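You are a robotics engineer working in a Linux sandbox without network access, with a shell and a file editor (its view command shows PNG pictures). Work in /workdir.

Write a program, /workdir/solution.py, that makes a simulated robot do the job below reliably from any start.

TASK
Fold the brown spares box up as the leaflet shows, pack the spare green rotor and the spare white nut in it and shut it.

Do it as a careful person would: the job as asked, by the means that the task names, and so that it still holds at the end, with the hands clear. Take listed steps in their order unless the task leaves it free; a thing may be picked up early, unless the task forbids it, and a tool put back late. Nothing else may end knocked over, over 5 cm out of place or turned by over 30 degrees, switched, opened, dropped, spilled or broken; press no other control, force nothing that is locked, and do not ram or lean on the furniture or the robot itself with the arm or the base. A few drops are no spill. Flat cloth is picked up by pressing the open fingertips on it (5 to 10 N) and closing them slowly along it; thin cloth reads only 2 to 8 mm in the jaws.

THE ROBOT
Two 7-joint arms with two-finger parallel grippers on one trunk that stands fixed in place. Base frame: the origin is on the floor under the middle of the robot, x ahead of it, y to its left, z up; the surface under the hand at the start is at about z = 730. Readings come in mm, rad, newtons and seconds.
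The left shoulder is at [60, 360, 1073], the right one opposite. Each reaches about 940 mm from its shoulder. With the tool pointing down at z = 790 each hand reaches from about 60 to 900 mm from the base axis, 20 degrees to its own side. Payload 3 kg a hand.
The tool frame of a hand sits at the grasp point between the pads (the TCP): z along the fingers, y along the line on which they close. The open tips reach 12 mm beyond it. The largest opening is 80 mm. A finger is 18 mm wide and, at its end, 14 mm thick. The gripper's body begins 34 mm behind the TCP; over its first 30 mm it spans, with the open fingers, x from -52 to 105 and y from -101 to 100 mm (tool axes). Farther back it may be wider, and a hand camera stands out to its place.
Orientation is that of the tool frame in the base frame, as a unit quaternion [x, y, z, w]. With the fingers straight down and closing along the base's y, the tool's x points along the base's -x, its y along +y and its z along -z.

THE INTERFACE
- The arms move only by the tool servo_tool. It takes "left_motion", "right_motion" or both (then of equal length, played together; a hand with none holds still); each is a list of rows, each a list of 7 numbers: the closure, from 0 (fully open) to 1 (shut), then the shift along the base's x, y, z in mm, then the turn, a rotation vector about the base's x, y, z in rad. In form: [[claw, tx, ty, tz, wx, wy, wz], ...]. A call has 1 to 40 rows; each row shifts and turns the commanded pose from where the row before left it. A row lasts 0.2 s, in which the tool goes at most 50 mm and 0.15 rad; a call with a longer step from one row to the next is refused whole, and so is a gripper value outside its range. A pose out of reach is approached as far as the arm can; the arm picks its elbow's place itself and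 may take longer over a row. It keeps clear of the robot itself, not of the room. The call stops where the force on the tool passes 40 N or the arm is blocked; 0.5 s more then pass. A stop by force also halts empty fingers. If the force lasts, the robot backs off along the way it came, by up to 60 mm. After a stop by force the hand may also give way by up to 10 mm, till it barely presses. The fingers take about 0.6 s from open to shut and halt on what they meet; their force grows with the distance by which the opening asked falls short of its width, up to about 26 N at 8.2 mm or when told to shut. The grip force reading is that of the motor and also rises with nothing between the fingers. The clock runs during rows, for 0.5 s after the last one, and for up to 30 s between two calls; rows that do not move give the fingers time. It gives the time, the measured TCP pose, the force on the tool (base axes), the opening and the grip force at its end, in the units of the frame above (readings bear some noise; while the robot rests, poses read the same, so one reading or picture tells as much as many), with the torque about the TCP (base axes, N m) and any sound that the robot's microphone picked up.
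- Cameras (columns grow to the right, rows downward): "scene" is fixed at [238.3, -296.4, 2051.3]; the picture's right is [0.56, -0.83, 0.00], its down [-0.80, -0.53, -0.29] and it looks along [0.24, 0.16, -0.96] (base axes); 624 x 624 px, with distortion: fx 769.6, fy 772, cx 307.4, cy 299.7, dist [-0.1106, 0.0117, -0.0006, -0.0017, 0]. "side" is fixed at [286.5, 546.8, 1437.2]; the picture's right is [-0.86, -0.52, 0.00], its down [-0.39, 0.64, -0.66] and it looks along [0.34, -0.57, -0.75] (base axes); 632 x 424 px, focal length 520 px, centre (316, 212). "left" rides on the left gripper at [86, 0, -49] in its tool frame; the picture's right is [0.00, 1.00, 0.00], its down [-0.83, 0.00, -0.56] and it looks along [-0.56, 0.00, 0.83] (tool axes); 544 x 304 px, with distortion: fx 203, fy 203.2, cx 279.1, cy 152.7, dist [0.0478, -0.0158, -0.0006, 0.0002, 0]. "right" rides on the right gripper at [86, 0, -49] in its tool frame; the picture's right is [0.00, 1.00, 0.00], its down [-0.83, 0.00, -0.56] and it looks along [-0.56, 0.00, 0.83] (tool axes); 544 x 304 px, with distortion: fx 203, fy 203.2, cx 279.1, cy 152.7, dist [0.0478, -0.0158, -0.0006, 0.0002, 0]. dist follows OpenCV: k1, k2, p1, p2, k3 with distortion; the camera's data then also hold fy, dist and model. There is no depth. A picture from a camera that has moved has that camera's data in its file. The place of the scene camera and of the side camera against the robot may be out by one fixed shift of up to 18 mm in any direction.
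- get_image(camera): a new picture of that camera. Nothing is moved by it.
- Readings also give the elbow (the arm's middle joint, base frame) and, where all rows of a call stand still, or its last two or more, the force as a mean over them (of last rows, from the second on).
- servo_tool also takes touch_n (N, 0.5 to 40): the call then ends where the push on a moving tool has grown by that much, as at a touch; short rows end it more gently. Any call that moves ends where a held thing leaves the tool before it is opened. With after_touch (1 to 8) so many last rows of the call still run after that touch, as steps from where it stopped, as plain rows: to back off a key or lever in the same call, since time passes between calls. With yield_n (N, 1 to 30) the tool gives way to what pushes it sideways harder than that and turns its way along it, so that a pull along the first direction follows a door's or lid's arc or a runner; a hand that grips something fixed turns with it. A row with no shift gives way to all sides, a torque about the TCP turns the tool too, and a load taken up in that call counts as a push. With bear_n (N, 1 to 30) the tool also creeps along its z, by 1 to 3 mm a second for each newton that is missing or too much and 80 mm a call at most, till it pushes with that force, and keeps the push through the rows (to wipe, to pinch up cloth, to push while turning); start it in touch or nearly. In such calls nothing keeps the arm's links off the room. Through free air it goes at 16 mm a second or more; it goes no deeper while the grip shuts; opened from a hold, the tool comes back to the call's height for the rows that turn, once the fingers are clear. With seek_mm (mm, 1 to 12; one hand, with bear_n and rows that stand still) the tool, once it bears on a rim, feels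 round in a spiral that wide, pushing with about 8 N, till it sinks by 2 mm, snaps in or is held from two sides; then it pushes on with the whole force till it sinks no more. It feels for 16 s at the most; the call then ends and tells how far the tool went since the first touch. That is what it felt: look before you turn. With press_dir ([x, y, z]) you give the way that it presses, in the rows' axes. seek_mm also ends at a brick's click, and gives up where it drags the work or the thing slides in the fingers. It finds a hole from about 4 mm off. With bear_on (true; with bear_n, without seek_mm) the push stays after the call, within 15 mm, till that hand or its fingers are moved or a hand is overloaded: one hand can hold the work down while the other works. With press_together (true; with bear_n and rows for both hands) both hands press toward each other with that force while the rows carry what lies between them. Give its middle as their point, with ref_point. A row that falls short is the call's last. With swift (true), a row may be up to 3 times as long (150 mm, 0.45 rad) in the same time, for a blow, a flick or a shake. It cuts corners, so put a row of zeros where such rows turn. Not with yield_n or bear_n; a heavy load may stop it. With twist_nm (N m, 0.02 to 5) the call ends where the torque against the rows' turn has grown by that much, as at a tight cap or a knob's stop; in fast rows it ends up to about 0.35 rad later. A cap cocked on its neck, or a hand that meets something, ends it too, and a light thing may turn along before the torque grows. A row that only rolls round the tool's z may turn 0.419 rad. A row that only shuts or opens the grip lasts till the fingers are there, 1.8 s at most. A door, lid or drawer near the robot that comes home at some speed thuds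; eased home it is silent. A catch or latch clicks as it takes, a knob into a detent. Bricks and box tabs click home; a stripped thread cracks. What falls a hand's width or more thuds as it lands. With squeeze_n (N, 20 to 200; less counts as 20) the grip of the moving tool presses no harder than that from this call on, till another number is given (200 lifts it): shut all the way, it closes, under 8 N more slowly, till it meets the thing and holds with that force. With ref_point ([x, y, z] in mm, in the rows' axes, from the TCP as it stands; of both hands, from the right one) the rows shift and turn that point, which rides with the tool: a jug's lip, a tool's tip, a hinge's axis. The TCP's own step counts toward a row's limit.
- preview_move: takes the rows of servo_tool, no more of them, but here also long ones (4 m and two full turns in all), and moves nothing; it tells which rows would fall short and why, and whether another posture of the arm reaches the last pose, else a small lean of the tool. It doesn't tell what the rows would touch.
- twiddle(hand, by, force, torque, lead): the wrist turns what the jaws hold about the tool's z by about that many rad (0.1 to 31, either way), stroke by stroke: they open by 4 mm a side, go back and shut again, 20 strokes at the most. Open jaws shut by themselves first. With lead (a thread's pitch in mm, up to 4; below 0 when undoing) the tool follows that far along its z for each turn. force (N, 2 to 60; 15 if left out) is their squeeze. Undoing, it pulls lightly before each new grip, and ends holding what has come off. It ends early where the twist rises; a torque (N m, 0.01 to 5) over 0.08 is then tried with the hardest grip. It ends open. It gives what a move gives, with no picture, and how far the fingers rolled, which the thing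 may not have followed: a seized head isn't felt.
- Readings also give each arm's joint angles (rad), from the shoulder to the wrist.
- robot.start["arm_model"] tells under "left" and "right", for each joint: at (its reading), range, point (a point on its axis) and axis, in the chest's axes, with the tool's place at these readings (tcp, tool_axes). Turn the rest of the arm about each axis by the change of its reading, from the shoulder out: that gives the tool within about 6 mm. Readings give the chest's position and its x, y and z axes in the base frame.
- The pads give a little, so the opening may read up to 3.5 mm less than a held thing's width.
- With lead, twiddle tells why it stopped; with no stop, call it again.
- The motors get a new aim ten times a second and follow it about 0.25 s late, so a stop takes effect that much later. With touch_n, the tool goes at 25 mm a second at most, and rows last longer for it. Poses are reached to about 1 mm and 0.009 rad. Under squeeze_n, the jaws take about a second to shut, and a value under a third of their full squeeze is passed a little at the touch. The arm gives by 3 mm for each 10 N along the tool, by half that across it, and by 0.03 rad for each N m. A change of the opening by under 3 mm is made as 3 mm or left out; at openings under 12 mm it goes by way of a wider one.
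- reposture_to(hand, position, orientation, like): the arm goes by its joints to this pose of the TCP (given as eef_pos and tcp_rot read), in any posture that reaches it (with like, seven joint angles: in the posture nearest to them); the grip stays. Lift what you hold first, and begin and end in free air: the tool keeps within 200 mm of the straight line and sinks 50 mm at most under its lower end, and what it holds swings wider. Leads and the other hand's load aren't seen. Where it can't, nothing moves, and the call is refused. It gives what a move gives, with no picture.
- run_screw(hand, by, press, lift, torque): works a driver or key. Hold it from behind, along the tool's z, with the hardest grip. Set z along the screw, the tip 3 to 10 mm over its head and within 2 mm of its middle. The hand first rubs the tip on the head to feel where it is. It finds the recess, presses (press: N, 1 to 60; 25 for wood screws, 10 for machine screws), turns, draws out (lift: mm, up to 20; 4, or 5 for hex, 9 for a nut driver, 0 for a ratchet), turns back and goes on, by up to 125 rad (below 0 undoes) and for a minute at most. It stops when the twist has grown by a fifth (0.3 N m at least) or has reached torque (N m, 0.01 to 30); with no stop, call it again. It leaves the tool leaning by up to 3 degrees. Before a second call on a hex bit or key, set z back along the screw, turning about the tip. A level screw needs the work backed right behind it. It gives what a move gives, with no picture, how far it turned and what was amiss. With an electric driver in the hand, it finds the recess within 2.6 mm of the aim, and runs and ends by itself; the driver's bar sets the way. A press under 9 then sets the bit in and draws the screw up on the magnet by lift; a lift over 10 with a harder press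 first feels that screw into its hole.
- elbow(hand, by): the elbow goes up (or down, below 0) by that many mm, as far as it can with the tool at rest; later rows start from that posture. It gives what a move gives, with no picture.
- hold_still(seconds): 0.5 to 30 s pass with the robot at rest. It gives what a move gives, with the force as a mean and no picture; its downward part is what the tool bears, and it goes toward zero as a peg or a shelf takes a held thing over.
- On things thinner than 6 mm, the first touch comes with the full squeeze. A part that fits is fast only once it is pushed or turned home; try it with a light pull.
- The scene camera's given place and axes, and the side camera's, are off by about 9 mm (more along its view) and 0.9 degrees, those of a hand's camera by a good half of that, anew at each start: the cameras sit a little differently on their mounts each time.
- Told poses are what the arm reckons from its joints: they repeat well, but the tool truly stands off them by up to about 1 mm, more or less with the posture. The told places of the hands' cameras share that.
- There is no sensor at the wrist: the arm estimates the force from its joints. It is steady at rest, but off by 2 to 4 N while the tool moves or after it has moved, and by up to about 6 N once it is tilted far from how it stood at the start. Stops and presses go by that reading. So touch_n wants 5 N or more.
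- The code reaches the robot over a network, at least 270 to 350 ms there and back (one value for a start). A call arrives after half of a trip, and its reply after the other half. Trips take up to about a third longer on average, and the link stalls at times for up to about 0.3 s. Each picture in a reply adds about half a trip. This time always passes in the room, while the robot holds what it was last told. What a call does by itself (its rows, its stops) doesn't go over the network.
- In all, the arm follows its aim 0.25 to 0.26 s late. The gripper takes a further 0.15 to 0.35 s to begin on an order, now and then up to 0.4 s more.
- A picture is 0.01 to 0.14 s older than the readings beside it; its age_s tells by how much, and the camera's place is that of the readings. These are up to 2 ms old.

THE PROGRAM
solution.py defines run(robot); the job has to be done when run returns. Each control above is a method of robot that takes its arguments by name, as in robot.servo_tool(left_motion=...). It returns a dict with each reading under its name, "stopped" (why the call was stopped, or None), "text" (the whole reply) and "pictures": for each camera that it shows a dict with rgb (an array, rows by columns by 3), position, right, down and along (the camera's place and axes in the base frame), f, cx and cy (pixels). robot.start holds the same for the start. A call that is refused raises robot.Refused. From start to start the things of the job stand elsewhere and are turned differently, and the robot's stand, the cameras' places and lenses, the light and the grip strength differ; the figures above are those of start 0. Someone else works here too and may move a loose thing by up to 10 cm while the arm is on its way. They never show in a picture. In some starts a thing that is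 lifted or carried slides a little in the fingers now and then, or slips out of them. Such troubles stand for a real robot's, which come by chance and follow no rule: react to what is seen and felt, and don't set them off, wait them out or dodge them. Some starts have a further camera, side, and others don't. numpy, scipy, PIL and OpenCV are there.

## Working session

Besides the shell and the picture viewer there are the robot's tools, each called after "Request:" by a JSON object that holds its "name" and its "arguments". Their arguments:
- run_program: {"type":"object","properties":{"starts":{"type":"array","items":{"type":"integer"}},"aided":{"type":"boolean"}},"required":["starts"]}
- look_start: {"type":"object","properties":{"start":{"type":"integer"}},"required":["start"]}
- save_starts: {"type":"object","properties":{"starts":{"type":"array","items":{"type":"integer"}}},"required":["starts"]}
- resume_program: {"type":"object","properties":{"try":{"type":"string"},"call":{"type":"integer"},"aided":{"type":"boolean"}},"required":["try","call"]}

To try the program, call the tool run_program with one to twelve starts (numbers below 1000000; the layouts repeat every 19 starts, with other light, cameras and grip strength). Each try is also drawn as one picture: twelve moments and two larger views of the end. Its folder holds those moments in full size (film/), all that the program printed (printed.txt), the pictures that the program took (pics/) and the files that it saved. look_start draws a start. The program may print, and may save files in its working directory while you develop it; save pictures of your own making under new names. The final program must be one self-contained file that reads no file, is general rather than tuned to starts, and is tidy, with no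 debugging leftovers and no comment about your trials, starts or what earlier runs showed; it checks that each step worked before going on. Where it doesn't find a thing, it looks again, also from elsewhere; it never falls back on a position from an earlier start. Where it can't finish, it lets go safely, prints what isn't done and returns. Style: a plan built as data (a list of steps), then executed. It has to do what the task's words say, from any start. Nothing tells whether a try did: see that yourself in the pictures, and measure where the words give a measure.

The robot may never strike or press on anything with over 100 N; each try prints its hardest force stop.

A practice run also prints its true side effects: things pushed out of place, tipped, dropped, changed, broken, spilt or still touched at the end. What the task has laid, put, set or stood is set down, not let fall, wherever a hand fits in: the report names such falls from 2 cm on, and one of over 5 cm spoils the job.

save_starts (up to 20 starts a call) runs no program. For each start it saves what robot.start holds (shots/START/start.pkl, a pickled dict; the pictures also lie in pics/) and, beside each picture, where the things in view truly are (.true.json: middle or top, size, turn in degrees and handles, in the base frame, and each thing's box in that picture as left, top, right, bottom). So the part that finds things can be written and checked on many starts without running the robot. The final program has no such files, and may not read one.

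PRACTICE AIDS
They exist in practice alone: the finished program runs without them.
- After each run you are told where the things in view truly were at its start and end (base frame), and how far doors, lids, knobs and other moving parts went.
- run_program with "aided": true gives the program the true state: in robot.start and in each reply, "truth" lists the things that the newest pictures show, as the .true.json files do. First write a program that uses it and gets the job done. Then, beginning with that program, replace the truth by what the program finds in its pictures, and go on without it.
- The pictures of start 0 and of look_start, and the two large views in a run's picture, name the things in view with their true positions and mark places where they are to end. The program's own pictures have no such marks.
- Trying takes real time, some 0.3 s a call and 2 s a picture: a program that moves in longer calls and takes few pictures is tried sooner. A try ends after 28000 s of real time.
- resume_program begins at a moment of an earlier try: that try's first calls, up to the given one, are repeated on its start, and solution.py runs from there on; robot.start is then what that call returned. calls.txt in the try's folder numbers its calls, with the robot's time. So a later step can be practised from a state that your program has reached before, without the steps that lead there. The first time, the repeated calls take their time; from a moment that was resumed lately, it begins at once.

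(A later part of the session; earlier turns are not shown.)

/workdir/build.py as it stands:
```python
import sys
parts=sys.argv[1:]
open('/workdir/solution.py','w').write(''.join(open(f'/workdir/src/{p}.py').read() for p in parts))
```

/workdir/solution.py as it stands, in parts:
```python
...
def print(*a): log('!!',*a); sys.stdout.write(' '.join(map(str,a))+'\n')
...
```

Request:
{"name": "resume_program", "arguments": {"try": "143_start88", "call": 265, "aided": true}}

```text
start 88: the program ran to its end; ended at 673 s after 28 calls; force stops 0; side effects: none; picture: runs/144_start88/film.png
truly, at the start (base frame, mm): brown spares box middle [526.0, -3.0, 731.0], turned -4.0 degrees; spare green rotor middle [609.0, -348.0, 746.0], turned 41.0 degrees; brown spares box inside top [526.0, -1.0, 733.0], turned -4.0 degrees; spare white nut middle [623.0, -443.0, 743.0], turned 11.0 degrees; grey tray middle [610.0, -382.0, 735.0], turned 11.0 degrees; brown spares box left side middle [406.0, 5.0, 731.0], turned to 0.0 degrees (shut 90.0, open 0.0); brown spares box left back ear middle [413.0, 117.0, 731.0], turned to 0.0 degrees (shut 90.0, open 0.0); brown spares box back wall middle [533.0, 110.0, 731.0], turned to -0.0 degrees (shut 90.0, open 0.0); brown spares box left lid wing middle [430.0, 228.0, 731.0], turned to 0.0 degrees (shut 90.0, open 0.0); brown spares box left front ear middle [399.0, -110.0, 731.0], turned to -0.0 degrees (shut 90.0, open 0.0); brown spares box inner wall middle [516.0, -170.0, 731.0], turned to 0.0 degrees (shut 90.0, open 0.0); brown spares box lid middle [540.0, 218.0, 731.0], turned to 0.0 degrees (shut 90.0, open 0.0); brown spares box front wall middle [519.0, -116.0, 731.0], turned to -0.0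 degrees (shut 90.0, open 0.0); brown spares box wall top middle [518.0, -143.0, 731.0], turned to -0.0 degrees (shut 90.0, open 0.0); brown spares box right side middle [647.0, -10.0, 731.0], turned to 0.0 degrees (shut 90.0, open 0.0); brown spares box right back ear middle [653.0, 102.0, 731.0], turned to 0.0 degrees (shut 90.0, open 0.0)
truly, at the end (base frame, mm): brown spares box middle [523.0, -30.0, 731.0], turned -7.0 degrees; spare green rotor middle [499.0, -12.0, 745.0], turned 77.0 degrees; brown spares box inside top [523.0, -28.0, 733.0], turned -7.0 degrees; spare white nut middle [581.0, -43.0, 742.0], turned 79.0 degrees; brown spares box wall top middle [513.0, -115.0, 779.0], turned to 90.6 degrees (shut 90.0, open 0.0); brown spares box front wall middle [513.0, -118.0, 756.0], turned to 89.4 degrees (shut 90.0, open 0.0); brown spares box inner wall middle [513.0, -111.0, 756.0], turned to 88.6 degrees (shut 90.0, open 0.0); brown spares box lid flap middle [514.0, -107.0, 753.0], turned to 86.5 degrees (shut 90.0, open 0.0); brown spares box right front ear middle [580.0, -123.0, 756.0], turned to 89.6 degrees (shut 90.0, open 0.0); brown spares box left front ear middle [446.0, -107.0, 756.0], turned to 89.6 degrees (shut 90.0, open 0.0); brown spares box lid middle [524.0, -24.0, 776.0], turned to 93.5 degrees (shut 90.0, open 0.0); brown spares box right lid wing middle [615.0, -37.0, 757.0], turned to 90.8 degrees (shut 90.0, open 0.0); brown spares box right side middle [619.0, -41.0, 756.0], turned to 89.5 degrees (shut 90.0, open 0.0); brown spares box left lid wing middle [432.0, -15.0, 757.0], turned to 91.1 degrees (shut 90.0, open 0.0); brown spares box left side middle [427.0, -18.0, 756.0], turned to 89.5 degrees (shut 90.0, open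 0.0); brown spares box back wall middle [533.0, 59.0, 756.0], turned to 88.8 degrees (shut 90.0, open 0.0)
truly, parts that move: brown spares box left side turns from 90 (shut) to 0 (open) degrees: 0 at the start, 0 to 161.4 on the way, 89.5 at the end; brown spares box left back ear turns from 90 (shut) to 0 (open) degrees: 0 at the start, -78.9 to 168.4 on the way, 89.5 at the end; brown spares box back wall turns from 90 (shut) to 0 (open) degrees: -0 at the start, -0.2 to 90.5 on the way, 88.8 at the end; brown spares box left lid wing turns from 90 (shut) to 0 (open) degrees: 0 at the start, 0 to 172 on the way, 91.1 at the end; brown spares box left front ear turns from 90 (shut) to 0 (open) degrees: -0 at the start, -78.9 to 167.4 on the way, 89.6 at the end; brown spares box inner wall turns from 90 (shut) to 0 (open) degrees: 0 at the start, -1.1 to 115.6 on the way, 88.6 at the end; brown spares box lid turns from 90 (shut) to 0 (open) degrees: 0 at the start, -1.2 to 93.5 on the way, 93.5 at the end; brown spares box front wall turns from 90 (shut) to 0 (open) degrees: -0 at the start, -0 to 91.5 on the way, 89.4 at the end
```

```bash
cd /workdir && C=150 my/G 144 "^== shut" 6,14; my/P 134_start78 8 0
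```

```text
[646] shifted  R -15,-149,77 e 0,0,0 F -2,0,1 w61.6 | LID=25 RB=90 box=-2,-16 y-2
[650] shifted  L 30,-16,98 e 0,1,0 F 2,0,3 | LID=68 box=-1,-19 y-2
[652] shifted  (l F 1,5,9) R -15,-88,75 e 0,-1,-2 F -1,-5,-2 w58.8 | LID=66 FL=124 box=-1,-20 y-2
[654] shifted  L 31,-19,91 e 1,1,6 F 1,5,14 R -16,-91,67 e -1,-1,-2 F -2,-3,-4 w58.8 | LID=72 FL=129 box=0,-20 y-2
[656] lower_lid  L 29,-21,79 e -1,1,1 F 1,1,3 R -15,-117,71 e 0,0,0 F 0,0,2 w58.8 | LID=81 FL=95 box=-1,-20 y-2
[658] shut_lid  R -15,-128,97 e 0,0,0 F -1,0,0 w58.8 | box=-1,-20 y-2
[660] shut_lid  L 30,-22,62 e 0,0,1 F 0,-1,4 | BW=89 LID=93 FL=87 box=0,-21 y-2
[662] shut_lid  L 30,-22,90 e 0,0,0 F 0,1,-1 | box=0,-21 y-2
>> at 523,-30 y-6.8 err -0.1,0.5,0.1 BW=88(89) LID=93(94) q0.84 clicks 2
```

Request:
{"name": "resume_program", "arguments": {"try": "134_start78", "call": 289, "aided": true}}

```text
start 78: the program ran to its end; ended at 743 s after 28 calls; force stops 0; side effects: none; picture: runs/145_start78/film.png
truly, at the start (base frame, mm): brown spares box middle [535.0, -1.0, 731.0], turned 5.0 degrees; spare green rotor middle [594.0, -282.0, 746.0], turned -38.0 degrees; brown spares box inside top [534.0, 1.0, 733.0], turned 5.0 degrees; spare white nut middle [504.0, -313.0, 743.0], turned -68.0 degrees; brown spares box right back ear middle [645.0, 121.0, 731.0], turned to 0.0 degrees (shut 90.0, open 0.0); brown spares box right lid wing middle [626.0, 232.0, 731.0], turned to 0.0 degrees (shut 90.0, open 0.0); brown spares box back wall middle [525.0, 112.0, 731.0], turned to -0.0 degrees (shut 90.0, open 0.0); brown spares box lid middle [516.0, 220.0, 731.0], turned to 0.0 degrees (shut 90.0, open 0.0); brown spares box right side middle [655.0, 9.0, 731.0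], turned to 0.0 degrees (shut 90.0, open 0.0); spares box leaflet middle [851.0, -7.0, 863.0], turned -82.0 degrees; grey tray middle [561.0, -289.0, 735.0], turned -68.0 degrees; brown spares box lid flap middle [508.0, 323.0, 731.0], turned to 0.0 degrees (shut 90.0, open 0.0); brown spares box inner wall middle [548.0, -168.0, 731.0], turned to -0.0 degrees (shut 90.0, open 0.0); brown spares box left lid wing middle [406.0, 214.0, 731.0], turned to 0.0 degrees (shut 90.0, open 0.0); brown spares box left back ear middle [405.0, 101.0, 731.0], turned to 0.0 degrees (shut 90.0, open 0.0); brown spares box left front ear middle [424.0, -125.0, 731.0], turned to -0.0 degrees (shut 90.0, open 0.0)
truly, at the end (base frame, mm): brown spares box middle [531.0, -1.0, 731.0], turned -1.0 degrees; spare green rotor middle [509.0, 1.0, 745.0], turned -29.0 degrees; brown spares box inside top [531.0, 1.0, 733.0], turned -1.0 degrees; spare white nut middle [585.0, 3.0, 742.0], turned -43.0 degrees; brown spares box wall top middle [529.0, -87.0, 780.0], turned to 88.2 degrees (shut 90.0, open 0.0); brown spares box front wall middle [529.0, -90.0, 756.0], turned to 89.4 degrees (shut 90.0, open 0.0); brown spares box inner wall middle [529.0, -83.0, 756.0], turned to 91.0 degrees (shut 90.0, open 0.0); brown spares box lid flap middle [529.0, -79.0, 754.0], turned to 86.8 degrees (shut 90.0, open 0.0); brown spares box lid middle [531.0, 5.0, 777.0], turned to 93.1 degrees (shut 90.0, open 0.0); brown spares box right lid wing middle [622.0, 1.0, 758.0], turned to 91.1 degrees (shut 90.0, open 0.0); brown spares box right side middle [627.0, -2.0, 756.0], turned to 89.4 degrees (shut 90.0, open 0.0); brown spares box left lid wing middle [439.0, 4.0, 758.0], turned to 91.1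 degrees (shut 90.0, open 0.0); brown spares box left side middle [434.0, 1.0, 756.0], turned to 89.4 degrees (shut 90.0, open 0.0); grey tray middle [561.0, -289.0, 735.0], turned -68.0 degrees; brown spares box back wall middle [532.0, 89.0, 756.0], turned to 88.8 degrees (shut 90.0, open 0.0); brown spares box right back ear middle [602.0, 84.0, 756.0], turned to 89.5 degrees (shut 90.0, open 0.0)
truly, parts that move: brown spares box right back ear turns from 90 (shut) to 0 (open) degrees: 0 at the start, 0 to 90 on the way, 89.5 at the end; brown spares box right lid wing turns from 90 (shut) to 0 (open) degrees: 0 at the start, 0 to 91.1 on the way, 91.1 at the end; brown spares box back wall turns from 90 (shut) to 0 (open) degrees: -0 at the start, -0 to 90.5 on the way, 88.8 at the end; brown spares box lid turns from 90 (shut) to 0 (open) degrees: 0 at the start, -0.8 to 93.1 on the way, 93.1 at the end; brown spares box right side turns from 90 (shut) to 0 (open) degrees: 0 at the start, 0 to 89.4 on the way, 89.4 at the end; brown spares box lid flap turns from 90 (shut) to 0 (open) degrees: 0 at the start, 0 to 129.8 on the way, 86.8 at the end; brown spares box inner wall turns from 90 (shut) to 0 (open) degrees: -0 at the start, -0 to 91 on the way, 91 at the end; brown spares box left lid wing turns from 90 (shut) to 0 (open) degrees: 0 at the start, 0 to 91.1 on the way, 91.1 at the end
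```

```bash
cd /workdir && C=150 my/G 145 "^== shut" 6,14
```

```text
[714] shifted  R -16,-149,78 e -1,0,1 F 0,1,0 w59.9 | LID=26 box=-1,-13 y-2
[718] shifted  L 28,-16,98 e -2,0,1 F 1,0,0 | LID=69 box=-3,-17 y-2
[720] shifted  (l F 0,7,8) R -14,-83,76 e 1,-4,-1 F 2,-9,-5 w59.9 | FL=127 box=-2,-16 y-2
[722] shifted  L 30,-18,92 e 0,2,7 F -1,7,14 R -15,-85,67 e 0,-3,-2 F 2,-6,-6 w60.1 | LID=72 FL=130 box=-2,-16 y-1
[725] lower_lid  L 28,-21,79 e -2,1,2 F 1,1,1 R -15,-118,71 e 0,-1,0 F 1,0,-1 w59.9 | LID=82 FL=94 box=-3,-15 y-1
[727] shut_lid  R -16,-129,97 e -1,0,0 F 0,0,0 w59.9 | box=-3,-15 y-1
[729] shut_lid  L 29,-22,62 e -1,0,1 F 0,0,1 | BW=89 LID=93 FL=87 box=-2,-16 y-1
[731] shut_lid  L 29,-22,91 e -1,1,1 F 0,1,-1 | box=-2,-16 y-1
>> at 531,-2 y-0.8 err -0.3,-1.3,-0.1 BW=86(89) LID=95(93) q0.89 clicks 2
```

```bash
cd /workdir && python3 build.py a_head b_arms c_vision d_steps e_plan && wc solution.py && awk 'length>120' solution.py | wc -l && python3 -c "import solution; print('ok')" && grep -n -i -E "open\(|truth|imwrite|\.save|debug|aided|pickle" solution.py | head; cp solution.py my/final_146.py; cp -r src my/src_10
```

```text
 1269  7610 61762 solution.py
0
ok
```

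```bash
cd /workdir && sed -n 1,430p solution.py
```

```text
"""Fold the brown spares box, pack the rotor and the nut in it and shut it.

One hand pins the card while the other lifts a panel and bends it well past its place, so that it springs back
to about where it belongs. After every step both hand cameras look at the box, and a hinged model of the blank
is fitted to its outline: that gives the pose for the next step and tells whether the last one worked.

Box frame (mm): origin on the table under the middle of the base, u away from the robot, v toward the lid, z up.
Angles are in degrees; a panel that lies flat with its parent is at 0.
"""
import re
from collections import namedtuple
from contextlib import suppress
from functools import partial

import cv2
import numpy as np
from scipy.optimize import least_squares
from scipy.spatial.transform import Rotation

HANDS = ('left', 'right')
OUTWARD = {'left': 1, 'right': -1}
FAR, NEAR = 1, -1
END = {FAR: 'far', NEAR: 'near'}
TABLE_Z = 730.0
TIP, TIP_HALF_WIDTH, FINGER = 11.7, 9.0, 14.0
CARD, DOUBLE_WALL = 3.0, 10.0


class Trouble(Exception):
    """A step can't go on as planned."""


def sin(degrees):
    return np.sin(np.radians(degrees))


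def cos(degrees):
    return np.cos(np.radians(degrees))


def turn(axis, degrees):
    return Rotation.from_euler(axis, degrees, degrees=True)


def between(corners, parts):
    """The corners of a path with each leg cut into so many parts, without the first corner."""
    return [point for a, b in zip(corners, corners[1:]) for point in np.linspace(a, b, parts + 1)[1:]]


# ---------------------------------------------------------------------------------------------- the blank

Panel = namedtuple('Panel', 'parent hinge outward outline')
Rim = namedtuple('Rim', 'panel point along out crease')


def blank_panels():
    """The die cut, parents before their children."""
    def strip(half, start, end):
        return [(-half, start), (half, start), (half, end), (-half, end)]

    panels = {
        'base': Panel(None, (0, 0), (1, 0), strip(96.5, -89, 89)),
        'front wall': Panel('base', (0, -89), (0, -1), strip(97.5, -89, -137)),
        'wall top': Panel('front wall', (0, -137), (0, -1), strip(96, -137, -144)),
        'inner wall': Panel('wall top', (0, -144), (0, -1), strip(94, -144, -191)),
        'back wall': Panel('base', (0, 89), (0, 1), strip(97, 89, 137)),
        'lid': Panel('back wall', (0, 137), (0, 1), strip(92, 137, 305.6)),
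        'flap': Panel('lid', (0, 305.6), (0, 1), [(-88, 305.6), (88, 305.6), (76, 346), (-76, 346)]),
    }
    for s, end in END.items():
        for name, parent, hinge, outward, outline in (
                ('side', 'base', (96.5, 0), (s, 0), [(96.5, -86), (145, -86), (145, 86), (96.5, 86)]),
                ('front ear', f'{end} side', (120, -86), (0, -1),
                 [(99.5, -86), (99.5, -146.5), (132, -146.5), (143, -127), (143, -86)]),
                ('back ear', f'{end} side', (120, 86), (0, 1), [(99.5, 86), (143, 86), (143, 141.5), (99.5, 141.5)]),
                ('wing', 'lid', (92, 220), (s, 0),
                 [(92, 143), (108, 151), (124, 168), (133, 188), (133, 283), (92, 298)])):
            panels[f'{end} {name}'] = Panel(parent, (s * hinge[0], hinge[1]), outward, [(s * u, v) for u, v in outline])
    return panels


def covers(panel, points):
    """Which of these points of the flat blank lie on the panel."""
    corners = np.array(panel.outline, float)
    sides, offsets = np.roll(corners, -1, 0) - corners, points[:, None, :2] - corners
    hands = np.sign(sides[:, 0] * offsets[..., 1] - sides[:, 1] * offsets[..., 0])
    return np.abs(hands.sum(1)) == len(corners)


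def blank_rim(spacing=9):
    """Points round each panel: the panel's number, the place, the way along and out, and whether it is on a crease."""
    rim = []
    for number, (name, panel) in enumerate(PANELS.items()):
        corners = np.array([(u, v, 0) for u, v in panel.outline], float)
        for start, stop in zip(corners, np.roll(corners, -1, 0)):
            length = np.linalg.norm(stop - start)
            along, count = (stop - start) / length, int(length / spacing)
            out = np.cross(along, (0, 0, 1))
            out *= np.sign(out @ (start - corners.mean(0)))
            for share in (np.arange(count) + 0.5) / max(count, 1):
                point = start + share * (stop - start)
                beyond = [other for other in PANELS.values() if covers(other, (point + out)[None])[0]]
                if not any(other.parent == name for other in beyond):
                    rim.append((number, point, along, out, bool(beyond)))
    return Rim(*map(np.array, zip(*rim)))


PANELS = blank_panels()
HINGES = [name for name in PANELS if name != 'base']
RIM = blank_rim()


class Box:
    """Where the box stands and how far each panel is folded."""

    def __init__(self, x, y, yaw, angles=None):
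        self.x, self.y, self.yaw = x, y, yaw
        self.angles = {**dict.fromkeys(HINGES, 0.0), **(angles or {})}

    @property
    def origin(self):
        return np.array([self.x, self.y, TABLE_Z])

    @property
    def lid_slope(self):
        return self.angles['back wall'] + self.angles['lid']

    def to_base(self, points):
        return self.origin + turn('z', self.yaw).apply(points)

    def from_base(self, points):
        return turn('z', -self.yaw).apply(np.asarray(points) - self.origin)

    def carry(self, pose):
        """A hand's pose in the box frame, told in the base frame."""
        return pose._replace(position=self.to_base(pose.position), rotation=turn('z', self.yaw) * pose.rotation)

    def moved(self, dx, dy, dyaw):
        return Box(self.x + dx, self.y + dy, self.yaw + dyaw, self.angles)

    def folded(self, angles):
        return Box(self.x, self.y, self.yaw, {**self.angles, **angles})

    def possible(self, name):
        return (-60 if name.endswith('ear') else -14) < self.angles[name] < 125

    def frames(self):
        """For each panel, the turn and the shift that take its points on the flat blank to the base frame."""
        axes = [np.radians(self.angles[name]) * np.array([PANELS[name].outward[1], -PANELS[name].outward[0], 0])
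                for name in HINGES]
        frames = {'base': (turn('z', self.yaw).as_matrix(), self.origin + (0, 0, CARD / 2))}
        for name, fold in zip(HINGES, Rotation.from_rotvec(axes).as_matrix()):
            (spin, shift), hinge = frames[PANELS[name].parent], np.array([*PANELS[name].hinge, 0])
            frames[name] = spin @ fold, shift + spin @ (hinge - fold @ hinge)
        return [np.array(part) for part in zip(*frames.values())]

    def place(self, points, eye=None):
        """Where points of the flat blank, one for each of the rim's, are now; with an eye, on the face that it sees."""
        spins, shifts = (part[RIM.panel] for part in self.frames())
        placed = np.einsum('nij,nj->ni', spins, points) + shifts
        if eye is not None:
            placed += CARD / 2 * spins[..., 2] * np.sign(np.sum(spins[..., 2] * (eye - placed), 1))[:, None]
        return placed

    def shows(self, eye):
        """How much each point of the rim counts as an edge for this eye: not if hidden, half if seen edge-on."""
        points = self.place(RIM.point)
        shown = 1.0 * (~RIM.crease | (np.array([0, *self.angles.values()])[RIM.panel] > 45))
        for number, (panel, spin, shift) in enumerate(zip(PANELS.values(), *self.frames())):
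            source, targets = (eye - shift) @ spin, (points - shift) @ spin
            behind = np.flatnonzero(targets[:, 2] * np.sign(source[2]) < -2.5)
            share = source[2] / (source[2] - targets[behind, 2:])
            shown[behind[covers(panel, source + share * (targets[behind] - source))]] = 0
            shown[RIM.panel == number] *= np.clip(abs(source[2]) / 40, 0.5, 1)
        return shown


def front_chain(wall, top, inner, along):
    """(v, z) on the outer face of the inner wall, so far along it, for these three folds."""
    point, heading = np.array([-89, CARD / 2]), 0
    for fold, length in ((wall, 48), (top, 7), (inner, along)):
        heading += fold
        point = point + length * np.array([-cos(heading), sin(heading)])
    return point - CARD / 2 * np.array([sin(heading), cos(heading)])


def lid_chain(wall, lid, along, off=0.0):
    """(v, z) so far along the lid and so far off its middle plane to the outside."""
    heading = wall + lid
    return np.array([89 + 48 * cos(wall) + along * cos(heading) + off * sin(heading),
                     CARD / 2 + 48 * sin(wall) + along * sin(heading) - off * cos(heading)])


# ----------------------------------------------------------------------------------------------- the arms

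Pose = namedtuple('Pose', 'position rotation opening')
EASY_JOINTS = {'left': (-60, 30, 70, 140, -45, 35, -50), 'right': (10, 22, 15, 132, -8, 32, -60)}
ELBOW_SPLAY = 30
ELBOW_OUT = {'left': 520, 'right': 385}


def tool(yaw=0, lean=0):
    """Fingers down. At yaw 0 the camera is toward the robot; a lean swings the tips toward +v."""
    return turn('x', lean) * turn('z', yaw) * turn('y', 180)


def own(hand, lean=0):
    """Jaws along u, with the camera, and the lean if any, to the hand's own side."""
    return tool(-90 * OUTWARD[hand], -OUTWARD[hand] * lean)


def tip(point, rotation, opening=0.0, at=(0, 0), depth=TIP):
    """The pose that puts a place on the finger tips (x and y in the tool frame) at this point."""
    return Pose(np.array(point, float) - rotation.apply([*at, depth]), rotation, opening)


def raised(pose, z):
    return pose._replace(position=np.array([*pose.position[:2], max(pose.position[2], z)]))


def pause(pose, rows=4):
    return [pose] * rows


def nose(rotation, heading, opening=0.0):
    """The place on the finger tips that comes first along a level heading."""
    x, y, _ = rotation.inv().apply([*heading, 0])
    return (np.sign(x) * TIP_HALF_WIDTH, 0) if abs(x) > abs(y) else (0, np.sign(y) * (FINGER + opening / 2))


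def posture(start, hand, pose, elbow_out):
    """Joint angles that reach a pose with the elbow swung outward, but no farther from the middle than given."""
    model = {key: np.array(value, float) for key, value in start['arm_model'][hand].items()
             if key in ('at', 'range', 'point', 'axis', 'tcp', 'tool_axes')}
    easy = np.radians(EASY_JOINTS[hand])
    axes = model['axis'] / np.linalg.norm(model['axis'], axis=1, keepdims=True)

    def misfit(joints):
        spin, shift = np.eye(3), np.array(start['chest position'], float)
        for index, joint in enumerate(Rotation.from_rotvec(axes * (joints - model['at'])[:, None]).as_matrix()):
            point = model['point'][index]
            shift, spin = shift + spin @ (point - joint @ point), spin @ joint
            if index == 3:
                rise = -OUTWARD[hand] * (spin @ axes[3])[2]
                excess = max(0, OUTWARD[hand] * (shift + spin @ point)[1] - elbow_out)
        twist = pose.rotation.inv() * Rotation.from_matrix(spin @ model['tool_axes'].T)
        return [*(shift + spin @ model['tcp'] - pose.position), *(300 * twist.as_rotvec()),
                30 * (rise - sin(ELBOW_SPLAY)), excess, *(3 * (joints - easy)[[0, 2]])]
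    low, high = model['range'].T.copy()
    low[2] = -0.4
    guesses = [[*easy[:6], roll] for roll in (-1, 1.5)]
    return min((least_squares(misfit, guess, bounds=(low + 0.05, high - 0.05)) for guess in guesses),
               key=lambda fit: round(fit.cost)).x


class Arms:
    """Plays paths of poses in the base frame and keeps the newest readings."""

    def __init__(self, robot):
        self.robot = robot
        self.reading = robot.start
        self.aim = {hand: self.pose(hand) for hand in HANDS}
        self.clicks = 0

    def pose(self, hand):
        return Pose(np.array(self.reading[f'{hand}_eef_pos'], float),
                    Rotation.from_quat(self.reading[f'{hand}_tcp_rot']), self.opening(hand))

    def opening(self, hand):
        return float(np.clip(self.reading[f'{hand}_gripper_width'], 0, 80))

    def holds(self, hand):
        return self.opening(hand) > self.aim[hand].opening + 1.5

    def force(self, hand):
        return np.array(self.reading[f'{hand}_force'], float)

    def play(self, paths, step=45.0, swing=0.13, restarts=2, **options):
        """Move along the paths (of equal length) in rows of at most so many mm and rad."""
        stations = self.stations(paths, step, swing)
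        while stations:
            batch = stations[:40]
            rows = {f'{hand}_motion': self.rows(self.aim[hand], [s[hand] for s in batch]) for hand in paths}
            self.servo(**rows, **options)
            stopped = self.reading['stopped']
            if stopped:
                row = re.search(r'row (\d+)', stopped)
                reached = min(int(row.group(1)), len(batch)) - 1 if row else len(batch) - 1
                self.aim.update(batch[reached])
                carrying, slow = 'squeeze_n' in options, step <= 12
                self.recover(paths, restarts, harmless=not carrying if 'left the tool' in stopped else slow)
                rest = {hand: [station[hand] for station in stations[reached:]] for hand in paths}
                return self.play(rest, step, swing, restarts - 1, **options)
            self.aim.update(batch[-1])
            if 'out of reach' in self.reading['text']:
                self.settle(paths)
                raise Trouble('a pose is out of reach')
            stations = stations[40:]

    def touch(self, hand, depth):
        """Sink slowly by at most so many mm; tells whether the hand met something."""
        row = [1 - self.aim[hand].opening / 80, 0, 0, -2, 0, 0, 0]
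        self.servo(**{f'{hand}_motion': [row] * round(depth / 2)}, touch_n=6)
        self.settle(HANDS)
        return bool(self.reading['stopped'])

    def settle(self, hands):
        for hand in hands:
            self.aim[hand] = self.pose(hand)._replace(opening=self.aim[hand].opening)

    def recover(self, moving, restarts, harmless=False):
        """A stop eases both hands: press the holding one down again if the move is worth another try."""
        stopped = self.reading['stopped']
        held = {hand: [self.aim[hand]] for hand in HANDS if hand not in moving}
        self.settle(HANDS)
        if not restarts or not (harmless or any(f'({hand} hand)' in stopped for hand in held)):
            raise Trouble(stopped)
        if held:
            self.play(held, step=4, restarts=restarts - 1)

    def stations(self, paths, step, swing):
        """Cut the paths into rows; each station holds the poses at the end of one row."""
        stations, last = [], {hand: self.aim[hand] for hand in paths}
        for poses in zip(*paths.values()):
            goal = dict(zip(paths, poses))
            legs = {hand: self.leg(last[hand], goal[hand]) for hand in paths}
            lengths = np.linalg.norm(list(legs.values()), axis=2) / (step, swing)
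            parts = max(1, int(np.ceil(lengths.max() - 1e-6)))
            for share in np.arange(1, parts + 1) / parts:
                stations.append({hand: Pose(last[hand].position + share * shift,
                                            Rotation.from_rotvec(share * spin) * last[hand].rotation,
                                            goal[hand].opening)
                                 for hand, (shift, spin) in legs.items()})
            last = goal
        return stations

    @staticmethod
    def leg(start, goal):
        return goal.position - start.position, (goal.rotation * start.rotation.inv()).as_rotvec()

    def rows(self, start, poses):
        return [[float(1 - goal.opening / 80), *map(float, np.concatenate(self.leg(last, goal)))]
                for last, goal in zip([start] + poses, poses)]

    def servo(self, **arguments):
        try:
            self.take(self.robot.servo_tool(**arguments))
        except self.robot.Refused as refusal:
            raise Trouble(refusal) from refusal

    def take(self, reading):
        self.reading = reading
        self.clicks += ''.join(re.findall(r'heard:.*', reading['text'])).count('click')

    def fly(self, hand, pose, tuck=0, restarts=2):
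        """Go through free air, if possible by the joints, which keeps the elbows off each other and off the walls."""
        pose = pose._replace(opening=self.aim[hand].opening)
        joints = posture(self.robot.start, hand, pose, ELBOW_OUT[hand] - tuck)
        try:
            self.take(self.robot.reposture_to(hand=hand, position=pose.position.tolist(),
                                              orientation=pose.rotation.as_quat().tolist(), like=joints.tolist()))
        except self.robot.Refused:
            return self.play({hand: [pose]})
        if self.reading['stopped']:
            self.recover([hand], restarts)
            return self.fly(hand, pose, tuck, restarts - 1)
        self.aim[hand] = pose

    def picture(self, camera):
        return self.robot.get_image(camera=camera)['pictures'][camera]


# ----------------------------------------------------------------------------------------------- the eyes

Edges = namedtuple('Edges', 'pixels normals weights strength')
Room = namedtuple('Room', 'nearest points')
MOUNT_SPREAD = np.array([3, 3, 7, 0.35, 0.35, 0.35])
AREA_WEIGHT = 0.015
GOOD_FIT = 0.65


class View:
    """A hand camera's picture. Colours are log ratios against the card's own, so that light and cast drop out."""

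    def __init__(self, picture, mount, card_colour=(0, 0)):
        self.picture, self.mount = picture, mount
        self.axes = np.array([picture['right'], picture['down'], picture['along']], float)
        red, self.shade, blue = cv2.split(np.log(cv2.GaussianBlur(picture['rgb'].astype('f4'), (0, 0), 0.8) + 2))
        self.red, self.yellow = (cv2.GaussianBlur(ratio, (0, 0), 1.0) - float(card)
                                 for ratio, card in zip((red - self.shade, self.shade - blue), card_colour))
        rows, columns = np.indices(red.shape)
        fingers = (rows > picture['cy'] + 0.2 * picture['f']) & (abs(columns - picture['cx']) > 0.3 * picture['f'])
        self.clear = (~fingers).astype('f4')
        self.brown = ((self.red > -0.06) & (self.yellow < 0.5)).astype('f4')
        self.card = self.brown * (self.yellow > -0.08) * np.clip(1.3 - (self.red - 0.53 * self.yellow) / 0.07, 0, 1)
        self.evidence = (2 * self.card - 1) * self.clear

    @property
    def eye(self):
        return self.picture['position'] + self.mount[:3] @ self.axes

    def project(self, points, mount=None):
        mount = self.mount if mount is None else mount
        tilt = cv2.Rodrigues(np.radians(mount[3:]))[0]
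        local = ((points - self.picture['position']) @ self.axes.T - mount[:3]) @ tilt
        x, y = (np.clip(local[..., axis] / np.maximum(local[..., 2], 1), -1.5, 1.5) for axis in (0, 1))
        k1, k2, p1, p2, k3 = self.picture.get('dist', np.zeros(5))
        r2 = x * x + y * y
        swell = 1 + r2 * (k1 + r2 * (k2 + r2 * k3))
        x, y = x * swell + 2 * p1 * x * y + p2 * (r2 + 2 * x * x), y * swell + 2 * p2 * x * y + p1 * (r2 + 2 * y * y)
        return np.stack([self.picture['cx'] + self.picture['f'] * x,
                         self.picture['cy'] + self.picture.get('fy', self.picture['f']) * y], -1)

    @staticmethod
    def read(image, pixels):
        """The image's values at a table of pixels, and 0 outside it."""
        return cv2.remap(image, pixels.astype('f4'), None, cv2.INTER_LINEAR)

    def edges(self, box, reach):
        """The box's rim in the picture, with the strength of the picture's edge at each pixel across it."""
        pixels, ahead, outside = (self.project(box.place(RIM.point + step, self.eye))
                                  for step in (0, RIM.along, RIM.out))
        normals = (ahead - pixels) @ [[0, 1], [-1, 0]]
        lengths = np.linalg.norm(normals, axis=1) + 1e-9
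        normals *= (np.sign(np.sum(normals * (outside - pixels), 1)) / lengths)[:, None]
        across = pixels[:, None] + normals[:, None] * np.arange(-reach - 1, reach + 2)[:, None]
        shade, card = self.read(self.shade, across), self.read(self.card, across)
        strength = abs(shade[:, 2:] - shade[:, :-2]) / 0.3 + np.maximum(0, card[:, :-2] - card[:, 2:])
        seen = box.shows(self.eye) * (self.read(self.clear, across).min(1) > 0.99)
        return Edges(pixels, normals, seen * lengths, strength)
```

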